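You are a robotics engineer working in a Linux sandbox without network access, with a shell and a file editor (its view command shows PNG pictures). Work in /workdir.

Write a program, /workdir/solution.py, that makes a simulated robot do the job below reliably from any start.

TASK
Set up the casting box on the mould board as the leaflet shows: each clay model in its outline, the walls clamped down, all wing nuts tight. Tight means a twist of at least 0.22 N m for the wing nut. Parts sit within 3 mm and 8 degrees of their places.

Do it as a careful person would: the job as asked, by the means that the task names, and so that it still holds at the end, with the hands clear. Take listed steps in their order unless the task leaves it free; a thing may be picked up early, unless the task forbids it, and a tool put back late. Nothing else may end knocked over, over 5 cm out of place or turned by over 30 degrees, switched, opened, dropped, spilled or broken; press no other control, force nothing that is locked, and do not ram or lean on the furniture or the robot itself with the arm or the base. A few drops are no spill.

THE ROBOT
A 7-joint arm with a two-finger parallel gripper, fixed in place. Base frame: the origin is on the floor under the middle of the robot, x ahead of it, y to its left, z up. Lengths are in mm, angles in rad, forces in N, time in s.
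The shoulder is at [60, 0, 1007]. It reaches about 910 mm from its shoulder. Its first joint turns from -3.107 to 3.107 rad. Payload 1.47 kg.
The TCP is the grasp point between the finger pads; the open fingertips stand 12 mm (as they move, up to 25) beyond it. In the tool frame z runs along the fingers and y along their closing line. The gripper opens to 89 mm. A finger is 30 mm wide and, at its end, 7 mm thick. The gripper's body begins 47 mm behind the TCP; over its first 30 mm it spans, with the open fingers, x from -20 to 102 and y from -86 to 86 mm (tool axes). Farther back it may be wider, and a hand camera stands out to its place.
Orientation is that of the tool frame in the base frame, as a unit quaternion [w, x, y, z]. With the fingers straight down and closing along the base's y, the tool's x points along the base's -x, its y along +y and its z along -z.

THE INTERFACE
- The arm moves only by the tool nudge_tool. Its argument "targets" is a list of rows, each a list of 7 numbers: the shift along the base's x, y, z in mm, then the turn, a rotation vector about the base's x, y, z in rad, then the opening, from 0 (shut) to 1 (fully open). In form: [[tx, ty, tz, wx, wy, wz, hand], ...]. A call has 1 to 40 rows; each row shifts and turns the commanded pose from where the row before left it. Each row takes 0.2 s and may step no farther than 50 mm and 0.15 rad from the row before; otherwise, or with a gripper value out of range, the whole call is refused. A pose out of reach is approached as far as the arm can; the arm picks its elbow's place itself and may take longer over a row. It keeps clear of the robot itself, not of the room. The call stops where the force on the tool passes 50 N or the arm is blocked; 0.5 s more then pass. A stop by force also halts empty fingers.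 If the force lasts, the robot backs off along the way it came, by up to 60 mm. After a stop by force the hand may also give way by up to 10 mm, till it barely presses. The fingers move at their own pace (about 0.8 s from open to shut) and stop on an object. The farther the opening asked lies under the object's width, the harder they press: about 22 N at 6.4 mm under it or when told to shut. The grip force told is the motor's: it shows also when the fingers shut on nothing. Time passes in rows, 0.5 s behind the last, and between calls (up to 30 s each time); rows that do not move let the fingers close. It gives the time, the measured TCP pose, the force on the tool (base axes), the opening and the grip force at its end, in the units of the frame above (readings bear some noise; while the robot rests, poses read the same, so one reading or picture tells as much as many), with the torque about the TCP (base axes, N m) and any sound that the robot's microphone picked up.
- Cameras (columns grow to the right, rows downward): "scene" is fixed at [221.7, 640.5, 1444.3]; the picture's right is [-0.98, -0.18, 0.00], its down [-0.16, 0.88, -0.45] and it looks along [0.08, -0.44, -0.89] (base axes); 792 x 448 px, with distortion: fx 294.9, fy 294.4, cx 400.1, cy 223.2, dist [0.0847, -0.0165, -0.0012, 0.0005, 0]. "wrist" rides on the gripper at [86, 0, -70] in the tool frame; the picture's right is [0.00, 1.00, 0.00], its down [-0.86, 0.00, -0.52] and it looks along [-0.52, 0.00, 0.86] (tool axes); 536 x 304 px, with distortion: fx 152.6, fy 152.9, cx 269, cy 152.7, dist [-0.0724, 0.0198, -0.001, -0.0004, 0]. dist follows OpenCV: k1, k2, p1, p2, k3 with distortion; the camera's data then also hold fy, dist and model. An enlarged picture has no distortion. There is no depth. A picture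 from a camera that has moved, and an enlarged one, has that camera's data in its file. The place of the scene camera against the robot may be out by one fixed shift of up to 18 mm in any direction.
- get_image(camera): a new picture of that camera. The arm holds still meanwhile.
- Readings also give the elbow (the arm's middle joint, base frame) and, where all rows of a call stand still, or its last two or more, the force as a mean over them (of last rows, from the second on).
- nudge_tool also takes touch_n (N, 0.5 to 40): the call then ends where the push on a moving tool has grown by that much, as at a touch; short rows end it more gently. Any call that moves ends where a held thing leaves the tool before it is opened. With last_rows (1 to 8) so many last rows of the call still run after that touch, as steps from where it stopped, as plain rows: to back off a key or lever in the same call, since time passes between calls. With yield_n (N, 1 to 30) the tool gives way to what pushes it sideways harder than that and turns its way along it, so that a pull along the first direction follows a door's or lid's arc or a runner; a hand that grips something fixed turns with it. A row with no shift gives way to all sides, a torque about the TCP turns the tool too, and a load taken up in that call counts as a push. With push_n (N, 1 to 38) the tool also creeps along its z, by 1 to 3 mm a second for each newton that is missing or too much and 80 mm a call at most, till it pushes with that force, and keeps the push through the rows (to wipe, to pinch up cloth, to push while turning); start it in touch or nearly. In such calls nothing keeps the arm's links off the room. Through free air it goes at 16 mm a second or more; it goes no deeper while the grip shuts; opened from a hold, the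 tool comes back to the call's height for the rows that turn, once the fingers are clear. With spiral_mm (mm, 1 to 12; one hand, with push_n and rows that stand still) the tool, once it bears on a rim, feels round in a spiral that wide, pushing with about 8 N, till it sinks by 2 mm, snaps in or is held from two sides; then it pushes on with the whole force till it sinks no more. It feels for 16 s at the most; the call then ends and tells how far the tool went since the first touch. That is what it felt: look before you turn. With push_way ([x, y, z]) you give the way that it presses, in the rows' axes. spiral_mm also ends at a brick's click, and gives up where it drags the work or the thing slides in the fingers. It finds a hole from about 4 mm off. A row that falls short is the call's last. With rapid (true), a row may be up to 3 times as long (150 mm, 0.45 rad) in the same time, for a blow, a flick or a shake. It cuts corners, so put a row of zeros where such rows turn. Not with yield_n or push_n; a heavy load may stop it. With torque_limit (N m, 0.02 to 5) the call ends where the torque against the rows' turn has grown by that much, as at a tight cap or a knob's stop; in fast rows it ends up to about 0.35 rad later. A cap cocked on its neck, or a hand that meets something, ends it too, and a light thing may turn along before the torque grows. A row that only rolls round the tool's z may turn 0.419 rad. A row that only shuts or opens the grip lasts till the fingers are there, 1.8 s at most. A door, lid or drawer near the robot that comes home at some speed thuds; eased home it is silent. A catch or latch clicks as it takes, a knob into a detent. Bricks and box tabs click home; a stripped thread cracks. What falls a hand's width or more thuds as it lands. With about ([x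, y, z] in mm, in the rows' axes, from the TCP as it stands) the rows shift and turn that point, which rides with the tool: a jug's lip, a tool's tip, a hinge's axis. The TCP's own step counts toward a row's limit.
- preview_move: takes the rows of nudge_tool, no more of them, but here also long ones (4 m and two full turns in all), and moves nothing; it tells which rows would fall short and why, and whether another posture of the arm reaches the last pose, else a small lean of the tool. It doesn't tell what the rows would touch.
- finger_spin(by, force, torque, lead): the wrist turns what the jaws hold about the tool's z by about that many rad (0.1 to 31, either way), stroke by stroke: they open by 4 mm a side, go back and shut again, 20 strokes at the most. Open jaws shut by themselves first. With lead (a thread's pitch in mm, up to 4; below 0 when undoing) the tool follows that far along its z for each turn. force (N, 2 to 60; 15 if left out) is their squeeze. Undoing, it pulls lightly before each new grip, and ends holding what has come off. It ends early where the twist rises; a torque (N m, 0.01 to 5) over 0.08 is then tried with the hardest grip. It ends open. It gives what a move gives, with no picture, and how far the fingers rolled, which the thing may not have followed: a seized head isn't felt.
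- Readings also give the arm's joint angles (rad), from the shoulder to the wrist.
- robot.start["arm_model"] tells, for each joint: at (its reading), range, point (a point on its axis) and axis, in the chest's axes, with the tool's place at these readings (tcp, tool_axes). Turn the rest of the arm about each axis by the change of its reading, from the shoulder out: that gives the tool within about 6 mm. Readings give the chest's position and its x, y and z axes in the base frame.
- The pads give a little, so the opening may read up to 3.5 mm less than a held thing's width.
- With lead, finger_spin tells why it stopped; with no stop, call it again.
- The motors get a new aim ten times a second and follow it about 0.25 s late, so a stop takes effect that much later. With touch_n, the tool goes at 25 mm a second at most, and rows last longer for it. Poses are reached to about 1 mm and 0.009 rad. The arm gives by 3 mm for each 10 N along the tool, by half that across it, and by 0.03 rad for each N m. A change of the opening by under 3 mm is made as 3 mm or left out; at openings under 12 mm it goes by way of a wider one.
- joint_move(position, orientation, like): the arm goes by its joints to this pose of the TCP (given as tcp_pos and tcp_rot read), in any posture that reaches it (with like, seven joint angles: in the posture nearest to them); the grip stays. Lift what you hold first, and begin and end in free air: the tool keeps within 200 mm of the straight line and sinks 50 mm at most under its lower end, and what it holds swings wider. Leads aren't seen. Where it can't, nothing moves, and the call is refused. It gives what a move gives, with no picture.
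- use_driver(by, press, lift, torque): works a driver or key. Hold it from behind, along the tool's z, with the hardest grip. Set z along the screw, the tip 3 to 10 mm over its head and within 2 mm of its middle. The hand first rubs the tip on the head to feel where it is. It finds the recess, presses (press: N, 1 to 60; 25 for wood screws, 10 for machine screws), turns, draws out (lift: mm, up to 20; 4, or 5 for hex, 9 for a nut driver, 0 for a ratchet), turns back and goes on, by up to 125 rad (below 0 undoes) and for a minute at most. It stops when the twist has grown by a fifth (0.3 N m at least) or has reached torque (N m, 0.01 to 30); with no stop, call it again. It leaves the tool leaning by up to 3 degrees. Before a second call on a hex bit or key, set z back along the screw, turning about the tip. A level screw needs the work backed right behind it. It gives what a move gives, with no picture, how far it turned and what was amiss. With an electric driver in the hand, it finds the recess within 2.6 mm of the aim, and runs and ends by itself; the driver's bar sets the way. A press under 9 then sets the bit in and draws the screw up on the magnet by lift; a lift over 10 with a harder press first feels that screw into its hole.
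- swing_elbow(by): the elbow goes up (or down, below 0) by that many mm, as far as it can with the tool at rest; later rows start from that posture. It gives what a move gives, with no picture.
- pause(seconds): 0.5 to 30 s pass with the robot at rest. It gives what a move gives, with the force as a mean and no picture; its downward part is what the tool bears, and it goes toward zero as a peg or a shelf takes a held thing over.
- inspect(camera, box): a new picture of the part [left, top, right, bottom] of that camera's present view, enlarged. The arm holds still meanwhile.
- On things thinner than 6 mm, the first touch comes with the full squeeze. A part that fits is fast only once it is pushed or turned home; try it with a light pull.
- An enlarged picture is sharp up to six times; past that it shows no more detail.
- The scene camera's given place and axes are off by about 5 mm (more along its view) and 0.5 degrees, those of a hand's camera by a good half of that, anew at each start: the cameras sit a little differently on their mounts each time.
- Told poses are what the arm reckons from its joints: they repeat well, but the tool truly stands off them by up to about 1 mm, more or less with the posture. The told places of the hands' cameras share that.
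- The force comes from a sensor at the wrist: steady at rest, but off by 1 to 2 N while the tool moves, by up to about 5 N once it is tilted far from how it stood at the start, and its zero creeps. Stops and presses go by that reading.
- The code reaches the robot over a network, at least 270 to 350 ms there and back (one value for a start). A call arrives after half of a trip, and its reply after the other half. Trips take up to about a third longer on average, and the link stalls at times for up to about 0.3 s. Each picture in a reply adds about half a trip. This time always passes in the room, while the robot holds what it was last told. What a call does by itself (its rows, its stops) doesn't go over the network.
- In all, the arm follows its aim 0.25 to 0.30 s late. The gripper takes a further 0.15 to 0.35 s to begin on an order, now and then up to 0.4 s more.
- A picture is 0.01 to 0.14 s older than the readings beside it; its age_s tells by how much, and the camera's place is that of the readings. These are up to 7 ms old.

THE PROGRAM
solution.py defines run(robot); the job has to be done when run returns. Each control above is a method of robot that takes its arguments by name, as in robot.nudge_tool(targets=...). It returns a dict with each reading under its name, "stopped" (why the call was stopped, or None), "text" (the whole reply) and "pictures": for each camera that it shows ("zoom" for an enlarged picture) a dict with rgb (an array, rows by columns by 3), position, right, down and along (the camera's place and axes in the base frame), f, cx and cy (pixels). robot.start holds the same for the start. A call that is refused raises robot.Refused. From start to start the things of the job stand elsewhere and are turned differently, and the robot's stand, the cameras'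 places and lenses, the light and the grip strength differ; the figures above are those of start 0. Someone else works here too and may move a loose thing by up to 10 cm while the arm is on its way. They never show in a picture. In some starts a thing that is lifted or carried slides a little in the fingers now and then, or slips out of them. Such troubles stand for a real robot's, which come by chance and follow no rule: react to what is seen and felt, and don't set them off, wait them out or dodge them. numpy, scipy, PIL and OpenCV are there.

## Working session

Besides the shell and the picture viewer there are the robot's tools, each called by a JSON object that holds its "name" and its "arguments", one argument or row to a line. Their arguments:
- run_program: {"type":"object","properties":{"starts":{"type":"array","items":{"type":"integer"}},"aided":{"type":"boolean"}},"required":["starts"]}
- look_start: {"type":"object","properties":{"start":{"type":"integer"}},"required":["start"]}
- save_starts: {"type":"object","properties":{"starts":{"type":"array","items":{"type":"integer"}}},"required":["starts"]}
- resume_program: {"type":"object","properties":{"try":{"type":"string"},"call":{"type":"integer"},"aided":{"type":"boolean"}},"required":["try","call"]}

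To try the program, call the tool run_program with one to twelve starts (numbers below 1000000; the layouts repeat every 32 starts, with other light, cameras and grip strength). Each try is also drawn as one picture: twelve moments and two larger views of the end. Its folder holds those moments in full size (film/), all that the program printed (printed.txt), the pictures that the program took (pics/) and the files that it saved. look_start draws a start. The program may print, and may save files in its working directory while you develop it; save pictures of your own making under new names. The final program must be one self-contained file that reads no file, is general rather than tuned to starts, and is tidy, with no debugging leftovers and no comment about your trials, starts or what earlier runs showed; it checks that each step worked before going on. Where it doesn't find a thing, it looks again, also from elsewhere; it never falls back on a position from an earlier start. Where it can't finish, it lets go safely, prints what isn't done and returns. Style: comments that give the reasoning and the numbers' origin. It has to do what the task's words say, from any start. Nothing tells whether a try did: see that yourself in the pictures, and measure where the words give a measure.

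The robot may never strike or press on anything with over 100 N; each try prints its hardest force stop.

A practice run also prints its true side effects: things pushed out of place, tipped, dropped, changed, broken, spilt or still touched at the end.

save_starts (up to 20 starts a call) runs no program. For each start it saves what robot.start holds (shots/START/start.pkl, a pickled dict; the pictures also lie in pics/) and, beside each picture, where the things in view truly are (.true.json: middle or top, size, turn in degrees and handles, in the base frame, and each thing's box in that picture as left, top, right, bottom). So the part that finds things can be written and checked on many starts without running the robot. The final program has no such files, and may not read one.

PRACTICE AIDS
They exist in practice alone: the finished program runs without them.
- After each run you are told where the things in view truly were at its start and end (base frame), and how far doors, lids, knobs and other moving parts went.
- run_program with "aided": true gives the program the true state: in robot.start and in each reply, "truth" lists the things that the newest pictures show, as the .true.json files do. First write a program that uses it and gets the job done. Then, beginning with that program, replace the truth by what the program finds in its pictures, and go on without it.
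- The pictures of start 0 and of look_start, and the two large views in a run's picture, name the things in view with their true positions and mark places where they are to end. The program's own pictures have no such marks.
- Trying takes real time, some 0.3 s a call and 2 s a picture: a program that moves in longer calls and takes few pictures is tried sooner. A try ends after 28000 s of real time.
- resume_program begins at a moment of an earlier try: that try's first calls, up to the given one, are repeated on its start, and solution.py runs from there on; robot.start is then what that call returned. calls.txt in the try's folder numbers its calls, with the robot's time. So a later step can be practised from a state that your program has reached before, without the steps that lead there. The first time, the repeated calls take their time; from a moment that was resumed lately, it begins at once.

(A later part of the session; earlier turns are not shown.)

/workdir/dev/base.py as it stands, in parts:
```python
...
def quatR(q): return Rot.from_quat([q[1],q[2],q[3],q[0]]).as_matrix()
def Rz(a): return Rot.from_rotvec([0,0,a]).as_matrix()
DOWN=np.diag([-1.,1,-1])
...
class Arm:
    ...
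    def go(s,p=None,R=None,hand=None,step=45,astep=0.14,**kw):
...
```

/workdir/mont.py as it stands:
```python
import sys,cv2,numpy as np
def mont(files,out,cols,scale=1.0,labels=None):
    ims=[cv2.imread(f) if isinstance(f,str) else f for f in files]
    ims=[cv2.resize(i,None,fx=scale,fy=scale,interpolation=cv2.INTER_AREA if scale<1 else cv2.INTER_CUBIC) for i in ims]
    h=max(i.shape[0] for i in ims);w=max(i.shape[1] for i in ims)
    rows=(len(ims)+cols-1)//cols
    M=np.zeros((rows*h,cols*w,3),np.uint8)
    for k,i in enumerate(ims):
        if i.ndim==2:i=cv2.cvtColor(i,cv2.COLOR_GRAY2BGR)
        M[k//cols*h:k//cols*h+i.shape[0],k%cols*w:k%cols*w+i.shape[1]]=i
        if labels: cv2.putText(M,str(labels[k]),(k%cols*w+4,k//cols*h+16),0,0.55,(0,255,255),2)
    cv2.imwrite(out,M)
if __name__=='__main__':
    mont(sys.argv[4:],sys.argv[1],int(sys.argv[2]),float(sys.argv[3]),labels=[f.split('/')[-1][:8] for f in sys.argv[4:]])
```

View /workdir/pics/a.png

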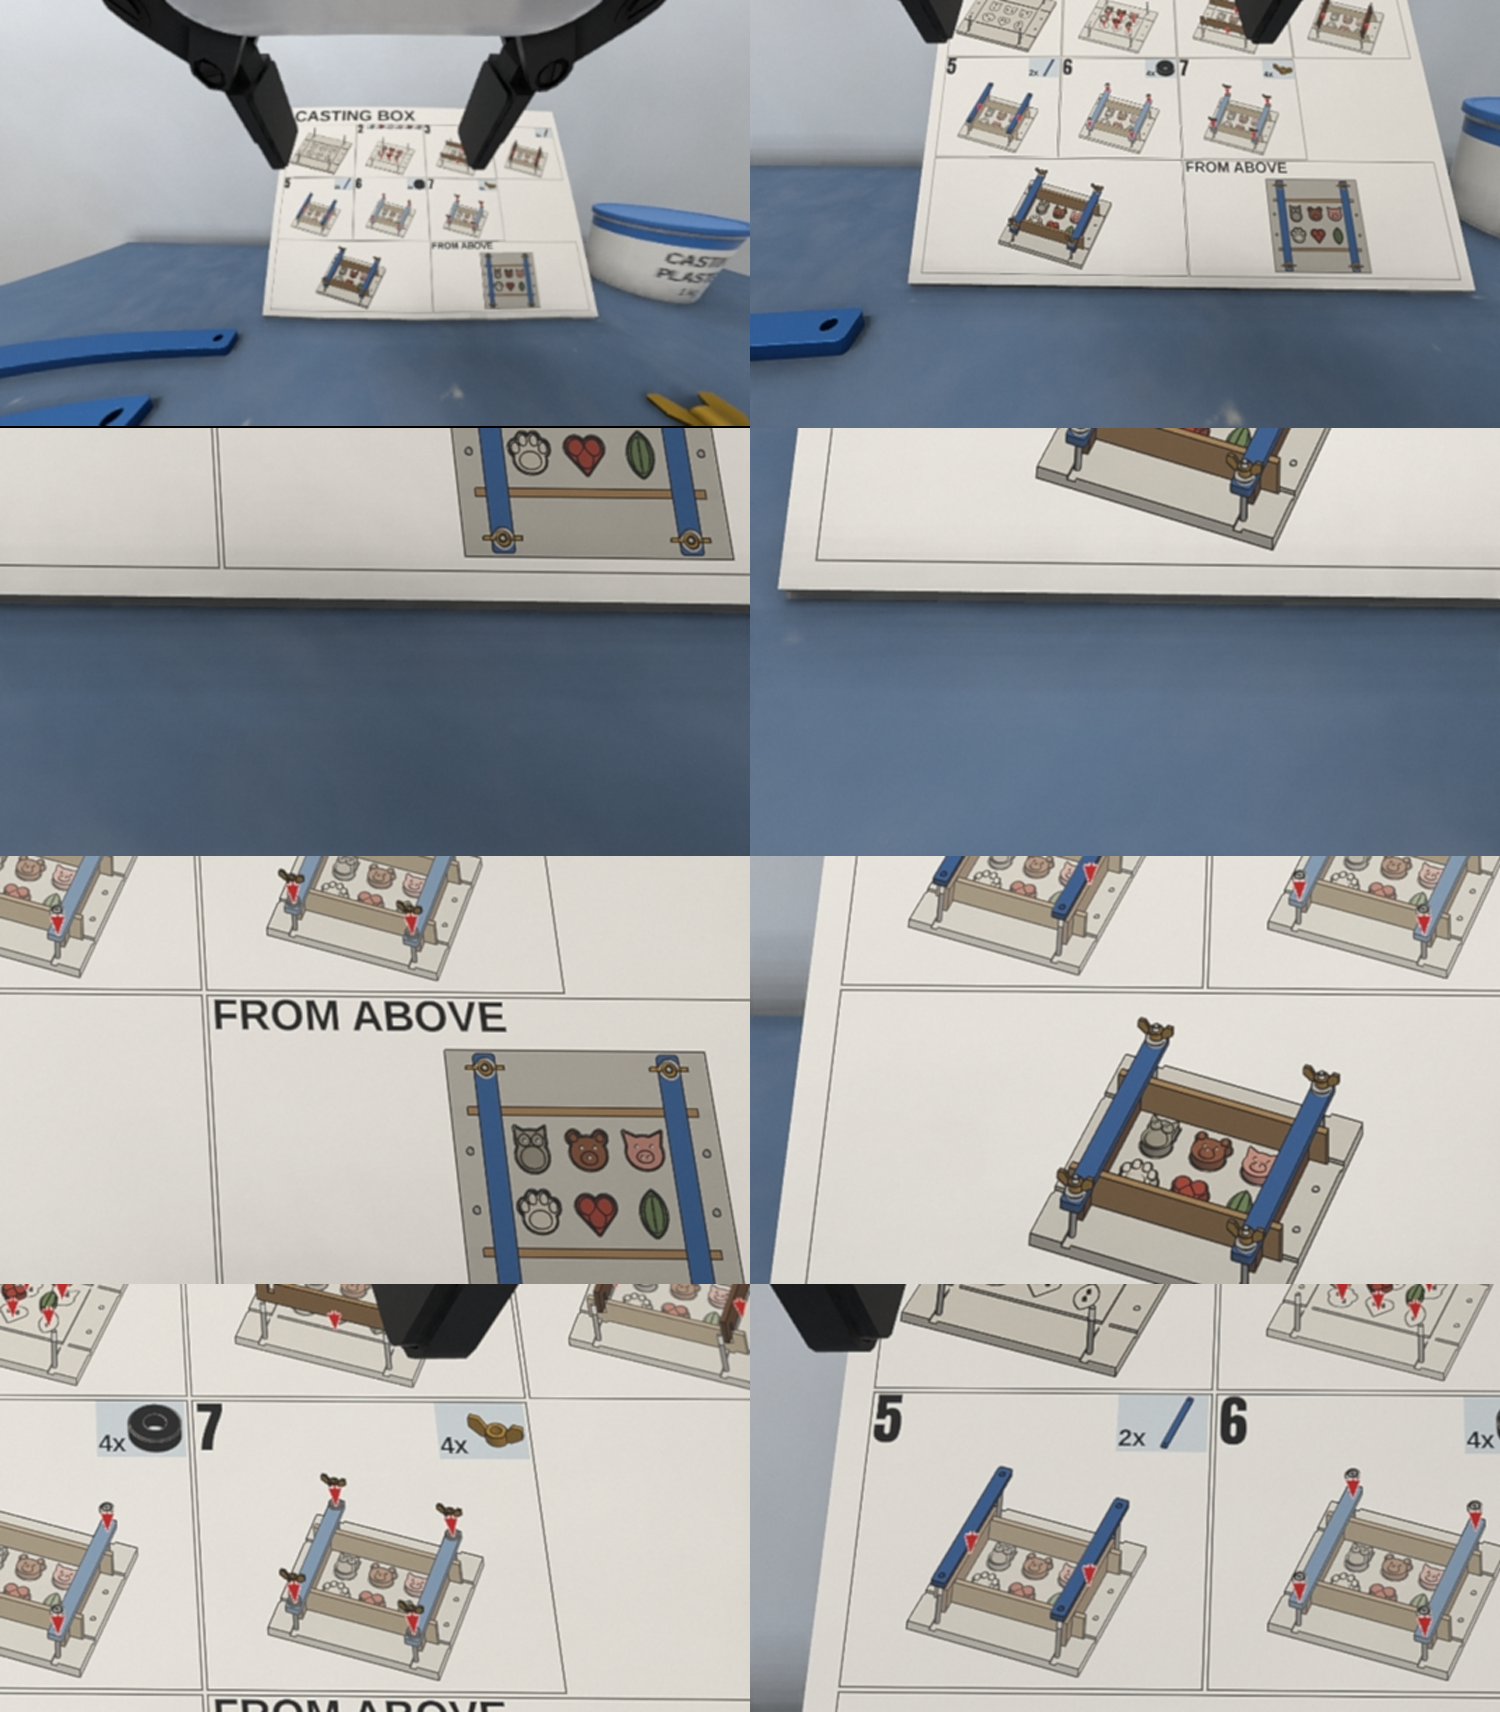

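```bash
cd /workdir; cat runs/004_start0/calls.txt | head; cat >> dev/base.py <<'E'
CAM=np.array([87.,-0.4,-69.4]); ALONG=np.array([-0.5175,0,0.8557])
def look_pose(P,yaw,dist,tilt=0.0):
    R=Rz(yaw)@Rot.from_rotvec([0,-tilt,0]).as_matrix()@DOWN
    return np.array(P,float)-R@(CAM+dist*ALONG),R
def zoom_at(a,P,half,tag='',mag=None):
    # box from told pose
    p=np.array(a.last['tcp_pos']);R=quatR(a.last['tcp_rot'])
    v=R.T@(np.array(P,float)-p)-CAM
    X=np.array([v[1],v@np.array([-0.8557,0,-0.5175]),v@ALONG])
    K=np.array([[152.6,0,269],[0,152.9,152.7],[0,0,1]])
    uv=cv2.projectPoints(X[None],np.zeros(3),np.zeros(3),K,np.array([-0.0724,0.0198,-0.001,-0.0004,0]))[0].ravel()
    h=max(half*152.6/X[2],304/12); w=h*536/304
    box=[int(max(0,uv[0]-w)),int(max(0,uv[1]-h)),int(min(536,uv[0]+w)),int(min(304,uv[1]+h))]
    r=a.r.inspect(camera='wrist',box=box)
    z=r['pictures']['zoom']
    a.shots.append(dict(tag=tag,pic=z,p=p,R=R,truth=r.get('truth'),gap=a.last['finger_gap']))
    print(tag,box,z['f'],z['cx'],z['cy'],z['rgb'].shape)
    return z
E
cat > dev/e1.py <<'E'
def run(robot):
    a=Arm(robot)
    B=np.array([484,325,752.])
    for yaw in (0.8,-0.77,-2.34):
        a.go(*look_pose(B,yaw,300)); print(a.last['text'])
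        zoom_at(a,B,170,'board')
        zoom_at(a,B,70,'board')
    a.go(*look_pose(B,0,330))
    for P in ([744,287,748],[649,283,748],[619,214,748],[730,63,748]):
        for yaw in (0.3,-1.2):
            p,R=look_pose(P,yaw,230)
            a.go(p,R)
            zoom_at(a,P,30,'nut')
    pickle.dump(a.shots,open('shots.pkl','wb'))
E
cat dev/base.py dev/e1.py > solution.py
```

```text
1 2.6 s nudge_tool
2 4.3 s nudge_tool
3 4.8 s get_image
4 5.3 s inspect
5 5.8 s inspect
6 6.4 s inspect
7 7.0 s inspect
8 7.5 s inspect
9 8.1 s inspect
10 8.7 s inspect
```

{"name": "run_program", "arguments": {
  "starts": [0],
  "aided": true
}}

```text
start 0: the program ran to its end; ended at 42 s after 26 calls; force stops 0; side effects: none; picture: runs/005_start0/film.png
truly, at the start (base frame, mm): owl model middle [584.0, 12.0, 749.0], turned 142.0 degrees; bear model middle [745.0, -110.0, 749.0], turned -47.0 degrees; pig model middle [723.0, -30.0, 748.0], turned -159.0 degrees; paw model middle [540.0, 106.0, 748.0], turned 149.0 degrees; heart model middle [720.0, 152.0, 748.0], turned 90.0 degrees; leaf model middle [812.0, 155.0, 748.0], turned 11.0 degrees; long mould wall middle [217.0, 506.0, 772.0], turned -22.0 degrees; short mould wall middle [183.0, 421.0, 772.0], turned -22.0 degrees; clamp bar middle [394.0, 695.0, 746.0], turned -40.0 degrees; long mould wall middle [234.0, 549.0, 772.0], turned -22.0 degrees; short mould wall middle [200.0, 464.0, 772.0], turned -22.0 degrees; clamp bar middle [328.0, 671.0, 746.0], turned -42.0 degrees; thick washer middle [601.0, 162.0, 744.0], turned -74.0 degrees; thick washer middle [631.0, -85.0, 744.0], turned 66.0 degrees; thick washer middle [663.0, 25.0, 744.0], turned -113.0 degrees; thick washer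 middle [816.0, 2.0, 744.0], turned -112.0 degrees
truly, at the end (base frame, mm): owl model middle [584.0, 12.0, 749.0], turned 142.0 degrees; bear model middle [745.0, -110.0, 749.0], turned -47.0 degrees; pig model middle [723.0, -30.0, 748.0], turned -159.0 degrees; paw model middle [540.0, 106.0, 748.0], turned 149.0 degrees; heart model middle [720.0, 152.0, 748.0], turned 90.0 degrees; leaf model middle [812.0, 155.0, 748.0], turned 11.0 degrees; long mould wall middle [217.0, 506.0, 772.0], turned -22.0 degrees; short mould wall middle [183.0, 421.0, 772.0], turned -22.0 degrees; clamp bar middle [394.0, 695.0, 746.0], turned -40.0 degrees; long mould wall middle [234.0, 549.0, 772.0], turned -22.0 degrees; short mould wall middle [200.0, 464.0, 772.0], turned -22.0 degrees; clamp bar middle [328.0, 671.0, 746.0], turned -42.0 degrees; thick washer middle [601.0, 162.0, 744.0], turned -74.0 degrees; thick washer middle [631.0, -85.0, 744.0], turned 66.0 degrees; thick washer middle [663.0, 25.0, 744.0], turned -113.0 degrees; thick washer middle [816.0, 2.0, 744.0], turned -112.0 degrees
t: 2.5
tcp_pos: [436.3, 277.1, 938.7]
tcp_rot: [0.001, -0.39, 0.921, -0.001]
force: [0.2, 0.0, -0.1]
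wrist_torque: [0.02, 0.02, 0.0]
finger_gap: 88.7
grip_force: 0.1
joint angles: [2.332, -0.286, -1.609, 2.089, -0.328, 1.065, -3.058]
elbow: [155.9, -25.1, 1287.9]
joints allow a turn about the tool's z of: [6.283, -0.524]
chest position: [0.1, -0.0, 1006.9]
chest axes: [[1.0, 0.0, 0.0], [0.0, 1.0, -0.0001], [0.0, 0.0001, 1.0]]
board [116, 65, 421, 239] 250.7 268.4 153.7 (306, 536, 3)
board [206, 116, 331, 188] 640.0 269.9 155.8 (306, 536, 3)
t: 6.8
tcp_pos: [435.0, 372.9, 939.9]
tcp_rot: [0.0, 0.375, 0.927, 0.0]
force: [-0.1, 0.0, -0.1]
wrist_torque: [0.0, 0.0, 0.0]
finger_gap: 88.7
grip_force: 0.0
joint angles: [2.916, -0.478, -1.96, 1.826, -0.482, 1.168, -1.257]
elbow: [219.1, 13.0, 1257.9]
joints allow a turn about the tool's z of: [4.363, -2.094]
chest position: [-0.0, -0.1, 1006.9]
chest axes: [[1.0, 0.0, 0.0], [0.0, 1.0, 0.0], [0.0, 0.0, 1.0]]
board [116, 66, 421, 238] 250.7 268.4 153.7 (306, 536, 3)
board [206, 117, 331, 188] 644.2 269.9 153.6 (306, 536, 3)
t: 11.2
tcp_pos: [531.4, 374.0, 939.1]
tcp_rot: [-0.002, 0.922, 0.387, -0.001]
force: [0.1, -0.1, -0.2]
wrist_torque: [0.01, 0.01, 0.0]
finger_gap: 88.7
grip_force: 0.0
joint angles: [3.07, -0.742, -2.065, 1.454, -0.654, 1.335, 0.251]
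elbow: [279.0, 31.0, 1206.0]
joints allow a turn about the tool's z of: [2.793, -3.491]
chest position: [-0.0, -0.1, 1006.9]
chest axes: [[1.0, 0.0, 0.0], [0.0, 1.0, 0.0], [0.0, 0.0, 1.0]]
board [117, 66, 422, 239] 250.7 266.5 152.8 (306, 536, 3)
board [207, 117, 332, 188] 644.2 265.6 153.6 (306, 536, 3)
nut [217, 138, 306, 188] 909.0 313.5 90.8 (306, 536, 3)
nut [218, 137, 307, 188] 908.3 307.4 93.7 (306, 536, 3)
nut [223, 121, 312, 172] 910.7 276.8 190.1 (306, 536, 3)
nut [212, 110, 301, 161] 906.8 343.7 256.3 (306, 536, 3)
nut [222, 120, 311, 171] 910.7 283.0 196.2 (306, 536, 3)
nut [211, 110, 301, 161] 897.9 346.0 255.5 (306, 536, 3)
nut [198, 116, 287, 167] 902.3 428.1 220.1 (306, 536, 3)
nut [208, 138, 298, 189] 897.9 364.1 88.3 (306, 536, 3)
```

```bash
cd /workdir; ls runs/005_start0/; python3 -c "
from mont import *
import glob,pickle
S=pickle.load(open('runs/005_start0/shots.pkl','rb'))
mont([s['pic']['rgb'][...,::-1] for s in S[:6]],'pics/a.png',2,1.4)
mont([s['pic']['rgb'][:,110:420,::-1] for s in S[6:]],'pics/b.png',4,1.3)
for s in S[6::2]: print([t for t in s['truth'] if 'nut' in t['name']])
print(set(t['name'] for s in S for t in s['truth']))
"
```

```text
calls.txt
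film
film.png
pics
printed.txt
shots.pkl
solution.py
[]
[]
[]
[]
{'pig model', 'paw model', 'long mould wall', 'heart model', 'leaf model', 'thick washer', 'bear model', 'owl model', 'clamp bar', 'short mould wall'}
```

View /workdir/pics/a.png

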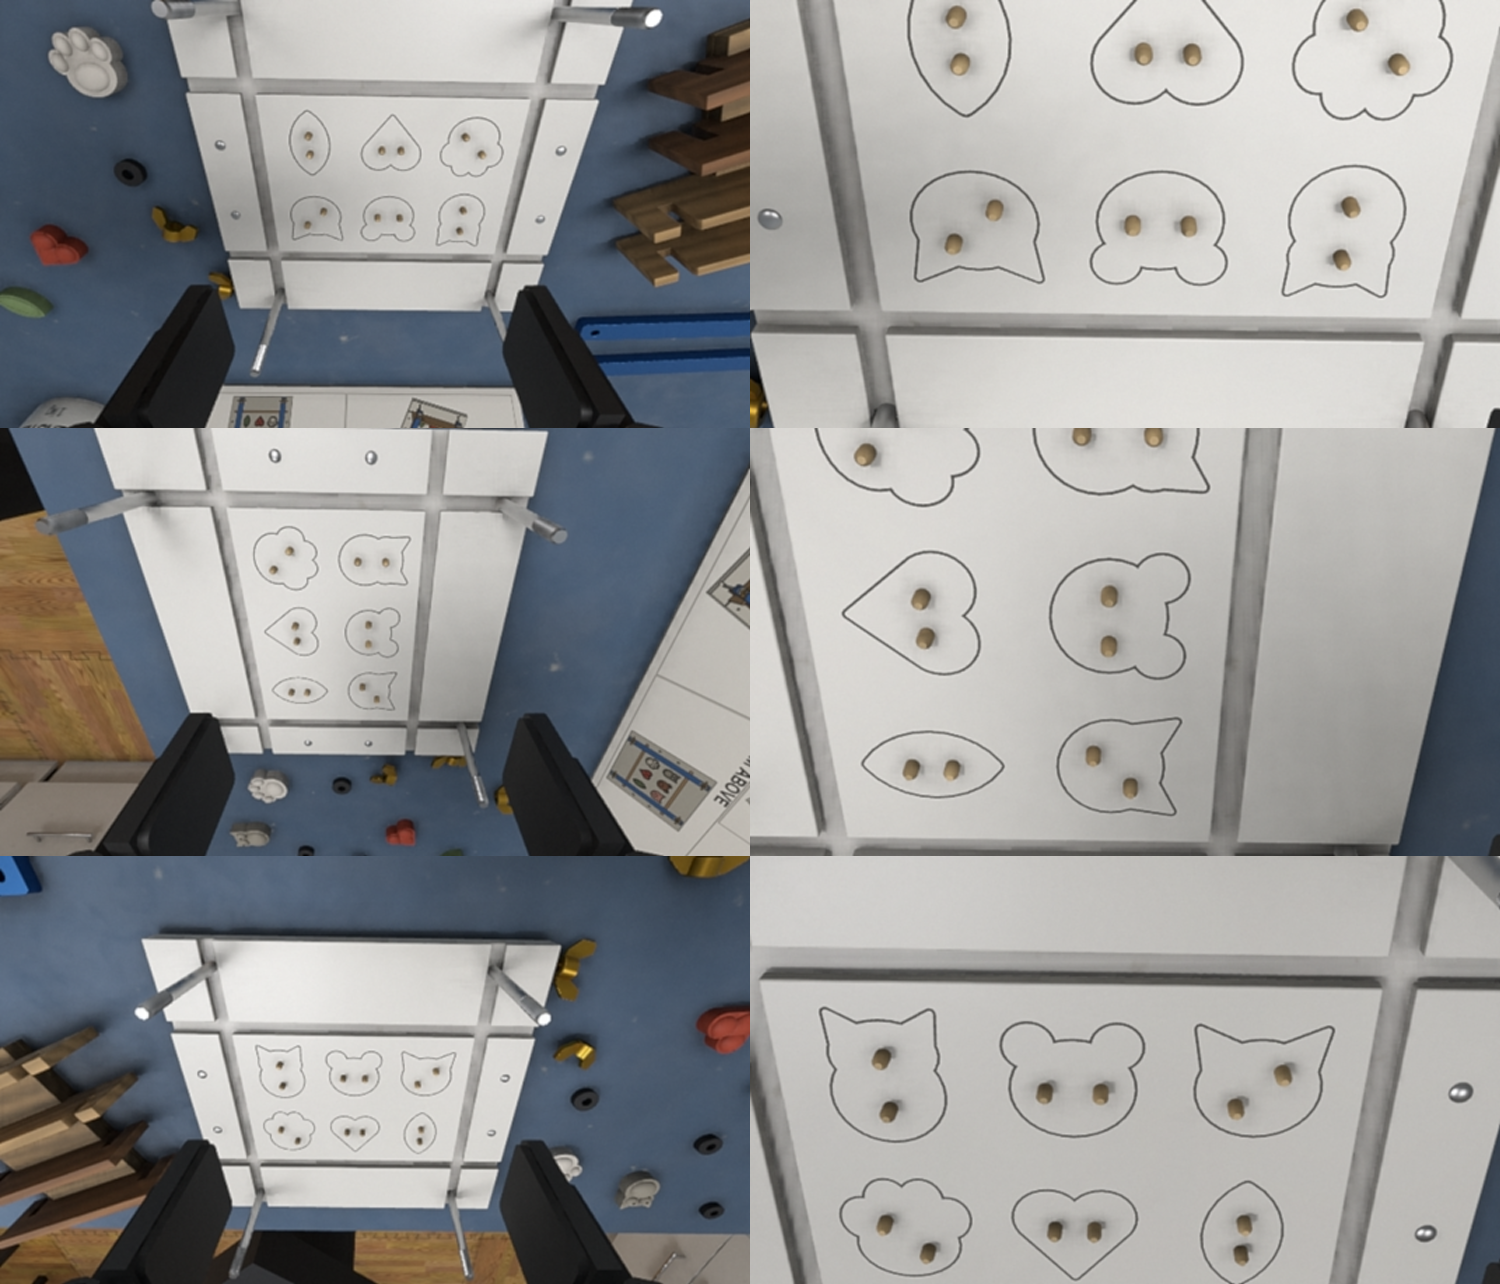

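View /workdir/pics/b.png

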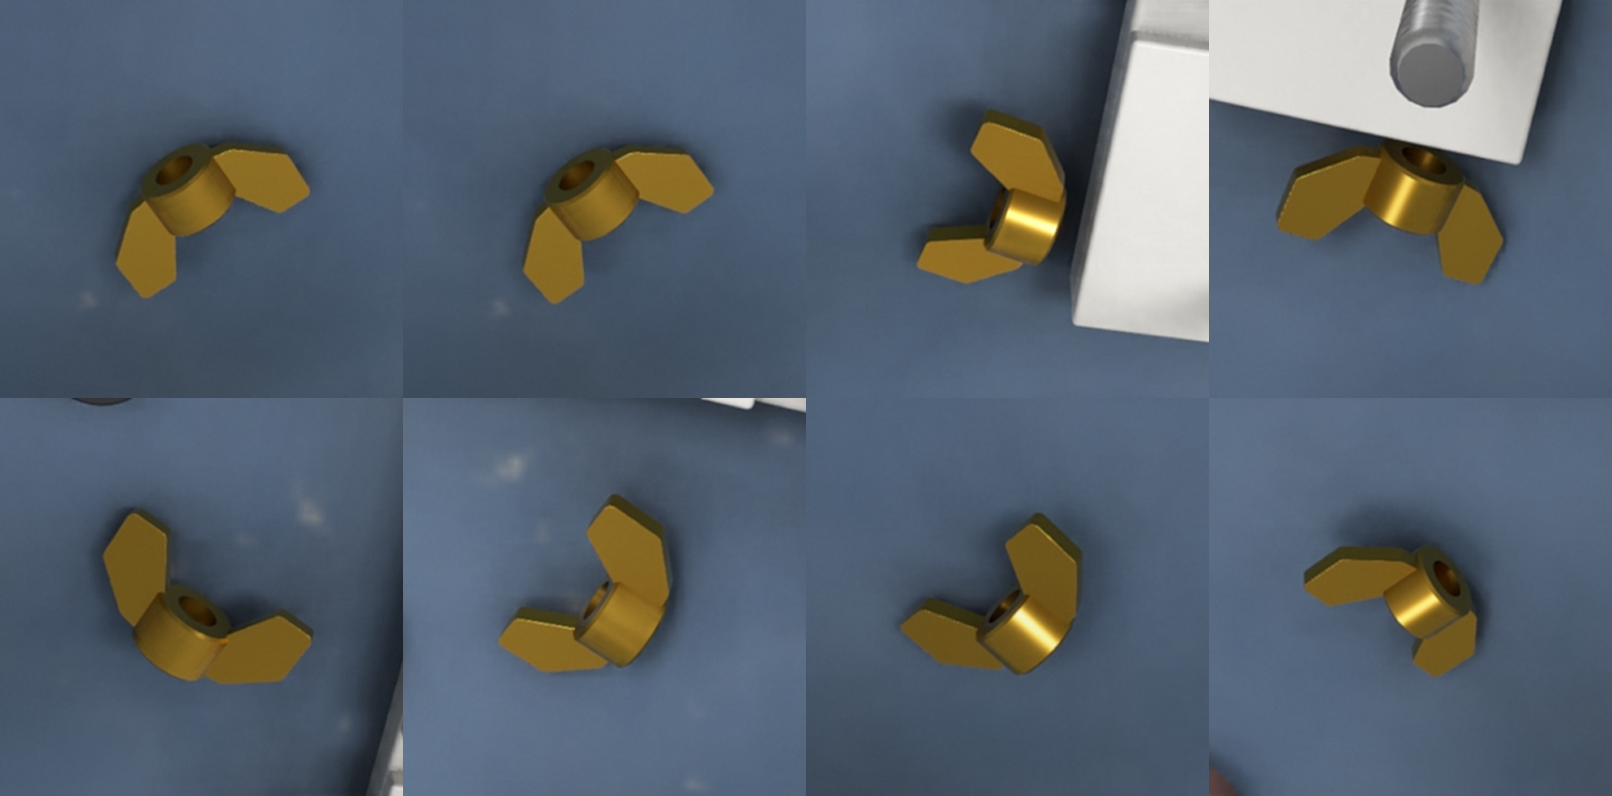

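```bash
cd /workdir; python3 -c "
import pickle,numpy as np
np.set_printoptions(precision=3,suppress=True,linewidth=200)
S=pickle.load(open('runs/005_start0/shots.pkl','rb'))
for s in S[6:]: print(s['p'],s['R'][:,0])
"; cat runs/005_start0/calls.txt | tr '\n' ';'
cat >> dev/base.py <<'E'
def Rquat(R):
    x,y,z,w=Rot.from_matrix(R).as_quat(); return [float(w),float(x),float(y),float(z)]
class Kin:
    def __init__(s,start):
        m=start['arm_model']; s.at=np.array(m['at']); s.pt=np.array(m['point'])+np.array(start['chest position']); s.ax=np.array(m['axis']); s.ax/=np.linalg.norm(s.ax,axis=1)[:,None]
        s.tcp=np.array(m['tcp'])+np.array(start['chest position']); s.R0=np.array(m['tool_axes']).T; s.range=np.array(m['range'])
    def fk(s,q):
        R=np.eye(3);t=np.zeros(3);axs=[];pts=[]
        for i in range(7):
            axs.append(R@s.ax[i]);pts.append(R@s.pt[i]+t)
            r=Rot.from_rotvec(s.ax[i]*(q[i]-s.at[i])).as_matrix()
            t=t+R@(s.pt[i]-r@s.pt[i]);R=R@r
        return R@s.tcp+t,R@s.R0,np.array(axs),np.array(pts)
    def ik(s,p,R):
        az=np.arctan2(p[1],p[0]-60); yaw=np.arctan2(-R[1,0],-R[0,0])
        q=np.array([az,0.2,0,1.4,0,1.2,(az-yaw)%(2*np.pi)-np.pi])
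        for it in range(60):
            pp,RR,A,P=s.fk(q)
            e=np.r_[(p-pp)/300,Rot.from_matrix(R@RR.T).as_rotvec()]
            J=np.vstack([np.cross(A,pp-P).T/300,A.T]); J[:,2]=0
            if np.linalg.norm(e)<1e-4:break
            q=q+np.clip(J.T@np.linalg.solve(J@J.T+1e-4*np.eye(6),e),-.3,.3)
        return q,np.linalg.norm(e)
def jmove(a,kin,p,R):
    q,e=kin.ik(np.array(p,float),R)
    a.last=a.r.joint_move(position=[float(x) for x in p],orientation=Rquat(R),like=[float(x) for x in q])
    a.p=np.array(p,float);a.R=R
    print('jm',q.round(2),e,a.last['joint angles'],a.last['t'],a.last['tcp_pos'])
E
cat > dev/e1.py <<'E'
def run(robot):
    a=Arm(robot); kin=Kin(robot.start)
    B=np.array([484,325,752.])
    az=np.arctan2(B[1],B[0]-60)
    p,R=look_pose(B,az-np.pi+1.57,330)
    jmove(a,kin,p,R)
    for dy,dist,tilt in ((2.2,300,0),(1.57,250,0),(0.8,330,0),(0,250,0),(0,300,-0.5),(-0.8,330,0),(-1.57,250,0),(-1.57,250,-0.5),(-2.2,300,0),(0,240,-0.5),(1.57,250,-0.5)):
        p,R=look_pose(B,az-np.pi+dy,dist,tilt)
        if abs(dy-0)<0.01 or True:
            r=a.go(p,R)
        print(dy,r['joint angles'],r['tcp_pos'],p.round(1),r['t'])
        zoom_at(a,B,62,'field')
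        zoom_at(a,B,150,'board')
    pickle.dump(a.shots,open('shots.pkl','wb'))
E
cat dev/base.py dev/e1.py > solution.py
```

```text
[685.9 282.6 882.3] [-0.962 -0.271 -0.003]
[685.9 283.8 883. ] [-0.976 -0.219 -0.004]
[631.6 262.4 882.7] [-0.594 -0.805 -0.006]
[651.7 302.6 882.2] [-0.847  0.532 -0.004]
[601.6 194.7 882.7] [-0.591 -0.806 -0.005]
[621.7 234.2 882.9] [-0.847  0.532 -0.003]
[693.5  84.8 882.6] [-0.817 -0.576 -0.001]
[713.1 124.3 883.1] [-0.63   0.776  0.001]
1 2.5 s nudge_tool;2 2.9 s inspect;3 3.4 s inspect;4 6.8 s nudge_tool;5 7.2 s inspect;6 7.7 s inspect;7 11.2 s nudge_tool;8 11.6 s inspect;9 12.1 s inspect;10 16.6 s nudge_tool;11 19.3 s nudge_tool;12 19.6 s inspect;13 20.9 s nudge_tool;14 21.3 s inspect;15 23.8 s nudge_tool;16 24.1 s inspect;17 27.4 s nudge_tool;18 27.8 s inspect;19 31.1 s nudge_tool;20 31.4 s inspect;21 34.8 s nudge_tool;22 35.1 s inspect;23 38.0 s nudge_tool;24 38.4 s inspect;25 41.6 s nudge_tool;26 42.0 s inspect;
```

{"name": "run_program", "arguments": {
  "starts": [0]
}}

```text
start 0: the program ran to its end; ended at 42 s after 34 calls; force stops 0; side effects: none; picture: runs/006_start0/film.png
truly, at the start (base frame, mm): owl model middle [584.0, 12.0, 749.0], turned 142.0 degrees; bear model middle [745.0, -110.0, 749.0], turned -47.0 degrees; pig model middle [723.0, -30.0, 748.0], turned -159.0 degrees; paw model middle [540.0, 106.0, 748.0], turned 149.0 degrees; heart model middle [720.0, 152.0, 748.0], turned 90.0 degrees; leaf model middle [812.0, 155.0, 748.0], turned 11.0 degrees; long mould wall middle [217.0, 506.0, 772.0], turned -22.0 degrees; short mould wall middle [183.0, 421.0, 772.0], turned -22.0 degrees; clamp bar middle [394.0, 695.0, 746.0], turned -40.0 degrees; long mould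 wall middle [234.0, 549.0, 772.0], turned -22.0 degrees; short mould wall middle [200.0, 464.0, 772.0], turned -22.0 degrees; clamp bar middle [328.0, 671.0, 746.0], turned -42.0 degrees; thick washer middle [601.0, 162.0, 744.0], turned -74.0 degrees; thick washer middle [631.0, -85.0, 744.0], turned 66.0 degrees; thick washer middle [663.0, 25.0, 744.0], turned -113.0 degrees; thick washer middle [816.0, 2.0, 744.0], turned -112.0 degrees
truly, at the end (base frame, mm): owl model middle [584.0, 12.0, 749.0], turned 142.0 degrees; paw model middle [540.0, 106.0, 748.0], turned 149.0 degrees; heart model middle [720.0, 152.0, 748.0], turned 90.0 degrees; leaf model middle [812.0, 155.0, 748.0], turned 11.0 degrees; long mould wall middle [217.0, 506.0, 772.0], turned -22.0 degrees; short mould wall middle [183.0, 421.0, 772.0], turned -22.0 degrees; clamp bar middle [394.0, 695.0, 746.0], turned -40.0 degrees; long mould wall middle [234.0, 549.0, 772.0], turned -22.0 degrees; short mould wall middle [200.0, 464.0, 772.0], turned -22.0 degrees; clamp bar middle [328.0, 671.0, 746.0], turned -42.0 degrees; thick washer middle [601.0, 162.0, 744.0], turned -74.0 degrees; thick washer middle [631.0, -85.0, 744.0], turned 66.0 degrees; wing nut middle [744.0, 287.0, 748.0], turned 135.0 degrees; wing nut middle [649.0, 283.0, 748.0], turned 32.0 degrees; wing nut middle [619.0, 214.0, 748.0], turned -69.0 degrees; casting box leaflet middle [750.0, 550.0, 873.0], turned -45.0 degrees
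07472994897e-07 [0.791, 0.243, 0.021, 1.742, -0.007, 1.161, -1.403] 2.1 [433.2, 391.7, 964.4]
2.2 [0.703, 0.12, 0.065, 1.979, -0.012, 1.044, -2.08] [418.8, 345.0, 939.4] [418.7 344.7 939.3] 4.0
field [213, 120, 324, 183] 727.6 270.1 158.8 (306, 536, 3)
board [134, 76, 403, 228] 286.4 268.6 153.9 (306, 536, 3)
1.57 [0.724, 0.29, 0.01, 1.881, -0.007, 0.969, -1.487] [459.1, 358.7, 896.2] [458.6 358.9 896.5] 7.2
field [201, 114, 335, 190] 599.3 272.0 155.8 (306, 536, 3)
board [106, 60, 430, 244] 235.5 269.1 153.6 (306, 536, 3)
0.8 [0.806, 0.438, -0.065, 1.466, 0.026, 1.239, -0.719] [494.5, 408.3, 964.4] [494.2 408.2 965. ] 10.5
field [218, 124, 319, 181] 801.4 270.6 153.9 (306, 536, 3)
board [146, 83, 391, 222] 316.7 268.7 153.0 (306, 536, 3)
0 [0.85, 0.431, -0.232, 1.688, 0.112, 1.038, -0.072] [518.4, 350.2, 896.5] [517.9 350.5 896.5] 13.7
field [201, 114, 335, 190] 599.3 272.0 155.8 (306, 536, 3)
board [107, 61, 430, 244] 236.3 268.3 152.7 (306, 536, 3)
0 [0.887, -0.129, -0.239, 2.442, -0.077, 0.323, 0.054] [461.2, 306.7, 949.0] [460.5 306.5 949.1] 16.5
field [213, 121, 324, 184] 727.6 270.1 153.8 (306, 536, 3)
board [134, 76, 403, 229] 286.3 268.5 153.0 (306, 536, 3)
-0.8 [0.759, 0.449, -0.269, 1.464, 0.119, 1.248, 0.625] [567.3, 311.8, 965.1] [566.8 312.4 965. ] 19.9
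field [217, 124, 318, 181] 801.4 276.0 153.9 (306, 536, 3)
board [146, 83, 390, 222] 318.0 269.9 153.0 (306, 536, 3)
-1.57 [0.944, 0.312, -0.41, 1.88, 0.148, 0.981, 1.389] [509.9, 290.5, 896.5] [509.5 291.1 896.5] 23.1
field [202, 115, 335, 190] 604.3 269.7 153.8 (306, 536, 3)
board [107, 61, 430, 244] 236.3 268.3 152.7 (306, 536, 3)
-1.57 [1.292, 0.4, -0.45, 1.81, -0.358, 1.103, 1.962] [464.7, 350.0, 899.7] [464.1 350.2 899.1] 26.6
field [202, 115, 335, 190] 604.3 269.7 153.8 (306, 536, 3)
board [108, 61, 430, 244] 237.0 267.4 152.7 (306, 536, 3)
-2.2 [1.056, 0.133, -0.536, 1.986, 0.075, 1.04, 2.032] [485.9, 256.1, 939.2] [485.3 256.8 939.3] 29.8
field [214, 121, 325, 184] 727.6 265.3 153.8 (306, 536, 3)
board [135, 76, 404, 229] 286.3 266.5 152.9 (306, 536, 3)
0 [1.075, -0.005, -0.422, 2.512, 0.023, 0.136, -0.024] [458.8, 303.8, 889.7] [458.4 304.9 889.2] 35.2
field [199, 113, 338, 191] 577.2 269.7 155.4 (306, 536, 3)
board [100, 57, 436, 247] 227.0 269.0 153.5 (306, 536, 3)
1.57 [0.84, 0.417, -0.508, 1.777, 0.716, 1.255, -2.189] [504.2, 300.0, 899.4] [503.8 299.7 899.1] 40.3
field [201, 114, 335, 190] 599.3 272.0 155.8 (306, 536, 3)
board [107, 61, 429, 244] 237.0 269.2 152.7 (306, 536, 3)
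```

```bash
cd /workdir; grep -v '^field\|^board' runs/006_start0/printed.txt
```

```text
jm [ 0.81  0.24  0.    1.75  0.    1.16 -1.41] 1.5848507472994897e-07 [0.791, 0.243, 0.021, 1.742, -0.007, 1.161, -1.403] 2.1 [433.2, 391.7, 964.4]
2.2 [0.703, 0.12, 0.065, 1.979, -0.012, 1.044, -2.08] [418.8, 345.0, 939.4] [418.7 344.7 939.3] 4.0
1.57 [0.724, 0.29, 0.01, 1.881, -0.007, 0.969, -1.487] [459.1, 358.7, 896.2] [458.6 358.9 896.5] 7.2
0.8 [0.806, 0.438, -0.065, 1.466, 0.026, 1.239, -0.719] [494.5, 408.3, 964.4] [494.2 408.2 965. ] 10.5
0 [0.85, 0.431, -0.232, 1.688, 0.112, 1.038, -0.072] [518.4, 350.2, 896.5] [517.9 350.5 896.5] 13.7
0 [0.887, -0.129, -0.239, 2.442, -0.077, 0.323, 0.054] [461.2, 306.7, 949.0] [460.5 306.5 949.1] 16.5
-0.8 [0.759, 0.449, -0.269, 1.464, 0.119, 1.248, 0.625] [567.3, 311.8, 965.1] [566.8 312.4 965. ] 19.9
-1.57 [0.944, 0.312, -0.41, 1.88, 0.148, 0.981, 1.389] [509.9, 290.5, 896.5] [509.5 291.1 896.5] 23.1
-1.57 [1.292, 0.4, -0.45, 1.81, -0.358, 1.103, 1.962] [464.7, 350.0, 899.7] [464.1 350.2 899.1] 26.6
-2.2 [1.056, 0.133, -0.536, 1.986, 0.075, 1.04, 2.032] [485.9, 256.1, 939.2] [485.3 256.8 939.3] 29.8
0 [1.075, -0.005, -0.422, 2.512, 0.023, 0.136, -0.024] [458.8, 303.8, 889.7] [458.4 304.9 889.2] 35.2
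1.57 [0.84, 0.417, -0.508, 1.777, 0.716, 1.255, -2.189] [504.2, 300.0, 899.4] [503.8 299.7 899.1] 40.3
```

```bash
cd /workdir; cat > dev/cal0.py <<'E'
import pickle,numpy as np,cv2
from scipy import ndimage as ndi
from scipy.spatial import cKDTree
from scipy.optimize import least_squares
from scipy.spatial.transform import Rotation as Rot
np.set_printoptions(precision=3,suppress=True,linewidth=200)
def ridges(rgb,sig=1.1,thr=2.5):
    g=rgb.astype(float).mean(2)
    d=lambda a,b:ndi.gaussian_filter(g,sig,order=(a,b))
    gx,gy,xx,xy,yy=d(0,1),d(1,0),d(0,2),d(1,1),d(2,0)
    l=(xx+yy)/2+np.hypot((xx-yy)/2,xy); l2=(xx+yy)-l
    th=0.5*np.arctan2(2*xy,xx-yy); nx,ny=np.cos(th),np.sin(th)
    t=-(gx*nx+gy*ny)/np.maximum(l,1e-6)
    f=rgb.astype(float); sat=ndi.maximum_filter(ndi.gaussian_filter(np.abs(f[...,0]-f[...,2]),1),7)
    bright=ndi.maximum_filter(g,7)
    ok=(l>thr)&(np.abs(t*nx)<=.5)&(np.abs(t*ny)<=.5)&(np.abs(l2)<0.3*l)&(sat<22)&(bright>140)
    ok[:4]=ok[-4:]=0;ok[:,:4]=ok[:,-4:]=0
    y,x=np.nonzero(ok)
    return np.c_[x+(t*nx)[ok],y+(t*ny)[ok]],np.c_[nx[ok],ny[ok]]
def cam(pic,cal):
    R=np.array([pic['right'],pic['down'],pic['along']]).T
    u,_,v=np.linalg.svd(R);R=u@v
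    return pic['position']+R@cal[:3],R@Rot.from_rotvec(cal[3:6]).as_matrix()
def back(pic,cal,uv,z,off=0):
    C,R=cam(pic,cal)
    d=np.c_[(uv[:,0]-pic['cx']+off)/pic['f'],(uv[:,1]-pic['cy']+off)/pic['f'],np.ones(len(uv))]@R.T
    return C+d*((z-C[2])/d[:,2])[:,None]
def proj(pic,cal,P):
    C,R=cam(pic,cal);X=(P-C)@R
    return X[...,:2]/X[...,2:]*pic['f']+[pic['cx'],pic['cy']]
def ortho(pic,cal,c,yaw,z,w,h,res):
    x,y=np.meshgrid(np.arange(-w,w,res),np.arange(h,-h,-res))
    P=np.stack([c[0]+x*np.cos(yaw)-y*np.sin(yaw),c[1]+x*np.sin(yaw)+y*np.cos(yaw),x*0+z],-1)
    uv=proj(pic,cal,P).astype(np.float32)
    return cv2.remap(pic['rgb'],uv[...,0],uv[...,1],cv2.INTER_CUBIC)
if __name__=='__main__':
    S=[s for s in pickle.load(open('runs/006_start0/shots.pkl','rb')) if s['tag']=='field']
    for s in S:
        p=s['pic']; print(s['R'].T@(p['position']-s['p']),s['R'].T@p['along'],s['R'].T@p['right'])
    RP=[ridges(s['pic']['rgb']) for s in S]
    yaw=-0.785;c=np.array([484,325]);Q=np.array([[np.cos(yaw),-np.sin(yaw)],[np.sin(yaw),np.cos(yaw)]])
    for i,s in enumerate(S):
        b=(back(s['pic'],np.zeros(6),RP[i][0],755)[:,:2]-c)@Q
        ok=(np.abs(b[:,0])<78)&(np.abs(b[:,1])<52); RP[i]=(RP[i][0][ok],RP[i][1][ok])
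    x=np.r_[np.zeros(6),755]
    for gate in (8,8,6,6,4,4,3,2,1.5,1,1,.7,.7):
        P=[back(s['pic'],x,r[0],x[6])[:,:2] for s,r in zip(S,RP)]
        T=[back(s['pic'],x,r[0]+r[1][:,::-1]*[1,-1]*.5,x[6])[:,:2]-p for s,r,p in zip(S,RP,P)]
        N=[t[:,::-1]*[1,-1]/np.linalg.norm(t,axis=1)[:,None] for t in T]
        pairs=[]
        for i in range(len(S)):
            tr=cKDTree(P[i])
            for j in range(i):
                sub=np.arange(0,len(P[j]),5)
                d,k=tr.query(P[j][sub]);ok=(d<gate)&(np.abs((N[i][k]*N[j][sub]).sum(1))>0.9)
                pairs.append((i,j,k[ok],sub[ok]))
        def res(x):
            P=[back(s['pic'],x,r[0],x[6])[:,:2] for s,r in zip(S,RP)]
            return np.concatenate([((P[i][k]-P[j][m])*N[i][k]).sum(1) for i,j,k,m in pairs])
        o=least_squares(res,x,loss='soft_l1',f_scale=gate/4,x_scale=[1,1,1,.01,.01,.01,1],max_nfev=6);x=o.x
        print(gate,x[:3],np.degrees(x[3:6]),x[6],np.sqrt(np.mean(o.fun**2)),len(o.fun))
    P=[back(s['pic'],x,r[0],x[6])[:,:2] for s,r in zip(S,RP)]
    for i in range(len(S)):
        A=[];b=[]
        for ii,j,k,m in pairs:
            if i in(ii,j):
                sg=1 if ii==i else -1; n=N[ii][k]; pp=P[ii][k]-c
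                A.append(np.c_[n,n[:,1]*pp[:,0]-n[:,0]*pp[:,1],(n*pp).sum(1)]);b.append(sg*((P[ii][k]-P[j][m])*n).sum(1))
        print(i,np.linalg.lstsq(np.vstack(A),np.concatenate(b),rcond=None)[0]*[1,1,57.3,100])
    pickle.dump((x,P,N),open('dev/cal0.pkl','wb'))
E
python3 dev/cal0.py
```

```text
[ 87.015  -0.085 -69.597] [-0.517 -0.     0.856] [-0.001  1.    -0.   ]
[ 87.28   -0.219 -69.714] [-0.516 -0.     0.856] [0. 1. 0.]
[ 87.189  -0.903 -69.729] [-0.517  0.004  0.856] [ 0.004  1.    -0.002]
[ 87.292  -0.474 -69.222] [-0.516  0.002  0.857] [ 0.003  1.    -0.   ]
[ 87.088  -0.193 -69.249] [-0.518 -0.     0.855] [-0.001  1.     0.   ]
[ 87.222  -0.341 -69.551] [-0.515 -0.     0.857] [0.002 1.    0.001]
[ 86.804  -0.876 -69.656] [-0.518  0.003  0.856] [ 0.004  1.    -0.001]
[ 88.502  -0.818 -68.524] [-0.518 -0.002  0.855] [-0.     1.     0.002]
[ 87.443  -0.771 -69.569] [-0.517 -0.     0.856] [0.    1.    0.001]
[ 87.528  -0.032 -69.843] [-0.516 -0.     0.856] [-0.  1.  0.]
[ 87.027  -0.52  -69.488] [-0.518  0.     0.855] [-0.     1.    -0.001]
8 [1.22  0.119 0.294] [ 0.143  0.431 -0.07 ] 756.6119635215351 2.146771586384354 13739
8 [2.378 0.219 3.786] [ 0.141  0.226 -0.271] 757.051568784298 0.5383711551717401 16380
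6 [2.369 0.223 3.72 ] [ 0.141  0.228 -0.291] 757.0980476883003 0.5142824568514482 16364
6 [2.368 0.223 3.718] [ 0.141  0.228 -0.291] 757.098459769103 0.5141990066107553 16369
4 [2.327 0.23  3.722] [ 0.14   0.238 -0.312] 757.166685456135 0.5136239707850098 16216
4 [2.327 0.229 3.719] [ 0.14   0.238 -0.313] 757.1673182182926 0.513703915545632 16218
3 [2.3   0.235 3.723] [ 0.14   0.244 -0.317] 757.2182306490106 0.5157045939870438 16089
2 [2.248 0.202 3.613] [ 0.128  0.255 -0.32 ] 757.341278057984 0.4636956619148832 15713
1.5 [2.157 0.256 3.995] [ 0.137  0.275 -0.378] 757.4267441877465 0.34608015869283054 15122
1 [2.187 0.293 3.743] [ 0.144  0.269 -0.29 ] 757.4894949163968 0.2576655542504007 14314
1 [2.195 0.295 3.736] [ 0.145  0.267 -0.273] 757.4939637569516 0.25104689204440667 14256
0.7 [2.259 0.288 3.845] [ 0.141  0.252 -0.2  ] 757.5328179185618 0.19463609553633765 13581
0.7 [2.267 0.286 3.837] [ 0.141  0.251 -0.192] 757.5369111607148 0.19150450507960345 13541
0 [-0.038 -0.046  0.015 -0.099]
1 [-0.006 -0.063  0.02  -0.006]
2 [ 0.026  0.029  0.031 -0.015]
3 [ 0.306  0.079  0.018 -0.072]
4 [ 0.004 -0.05   0.002  0.022]
5 [0.083 0.02  0.003 0.166]
6 [-0.173  0.065 -0.037  0.005]
7 [ 0.059 -0.084 -0.    -0.034]
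8 [-0.004  0.137  0.008 -0.012]
9 [-0.078 -0.01  -0.006  0.123]
10 [-0.099 -0.012 -0.04   0.05 ]
```

```bash
cd /workdir; cat > dev/t2.py <<'E'
import sys; sys.path.insert(0,'dev')
from cal0 import *
from mont import mont
S=pickle.load(open('runs/006_start0/shots.pkl','rb'))
x=pickle.load(open('dev/cal0.pkl','rb'))[0]
for a,b in zip(S[::2],S[1::2]):
    pa,pb=a['pic'],b['pic']
    k=pb['f']/pa['f']
    A=cv2.GaussianBlur(pa['rgb'].mean(2).astype(np.float32),(0,0),2.2)
    B=pb['rgb'].mean(2).astype(np.float32)
    W=np.array([[k,0,pb['cx']-k*pa['cx']],[0,k,pb['cy']-k*pa['cy']]],np.float32)
    W0=W.copy()
    cc,W=cv2.findTransformECC(A,B,W,cv2.MOTION_AFFINE,(3,100,1e-6),None,1)
    c=np.array([268,153,1])
    print(round(k,3),round(cc,3),W@c-W0@c,W[0,0]/k,W[1,1]/k,pb['position']-pa['position'],pb['along']-pa['along'],pa['age_s'])
ims=[ortho(s['pic'],x,[484,325],-0.785,x[6],85,58,0.25)[...,::-1] for s in S[::2]]
mont([ims[i] for i in (1,3,4,9)],'pics/a.png',2,1)
E
PYTHONPATH=. python3 dev/t2.py
```

```text
Traceback (most recent call last):
  File "/workdir/dev/t2.py", line 2, in <module>
    from cal0 import *
  File "/workdir/dev/cal0.py", line 1, in <module>
    import pickle,numpy as np,cv2
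ModuleNotFoundError: No module named 'cv2'
```

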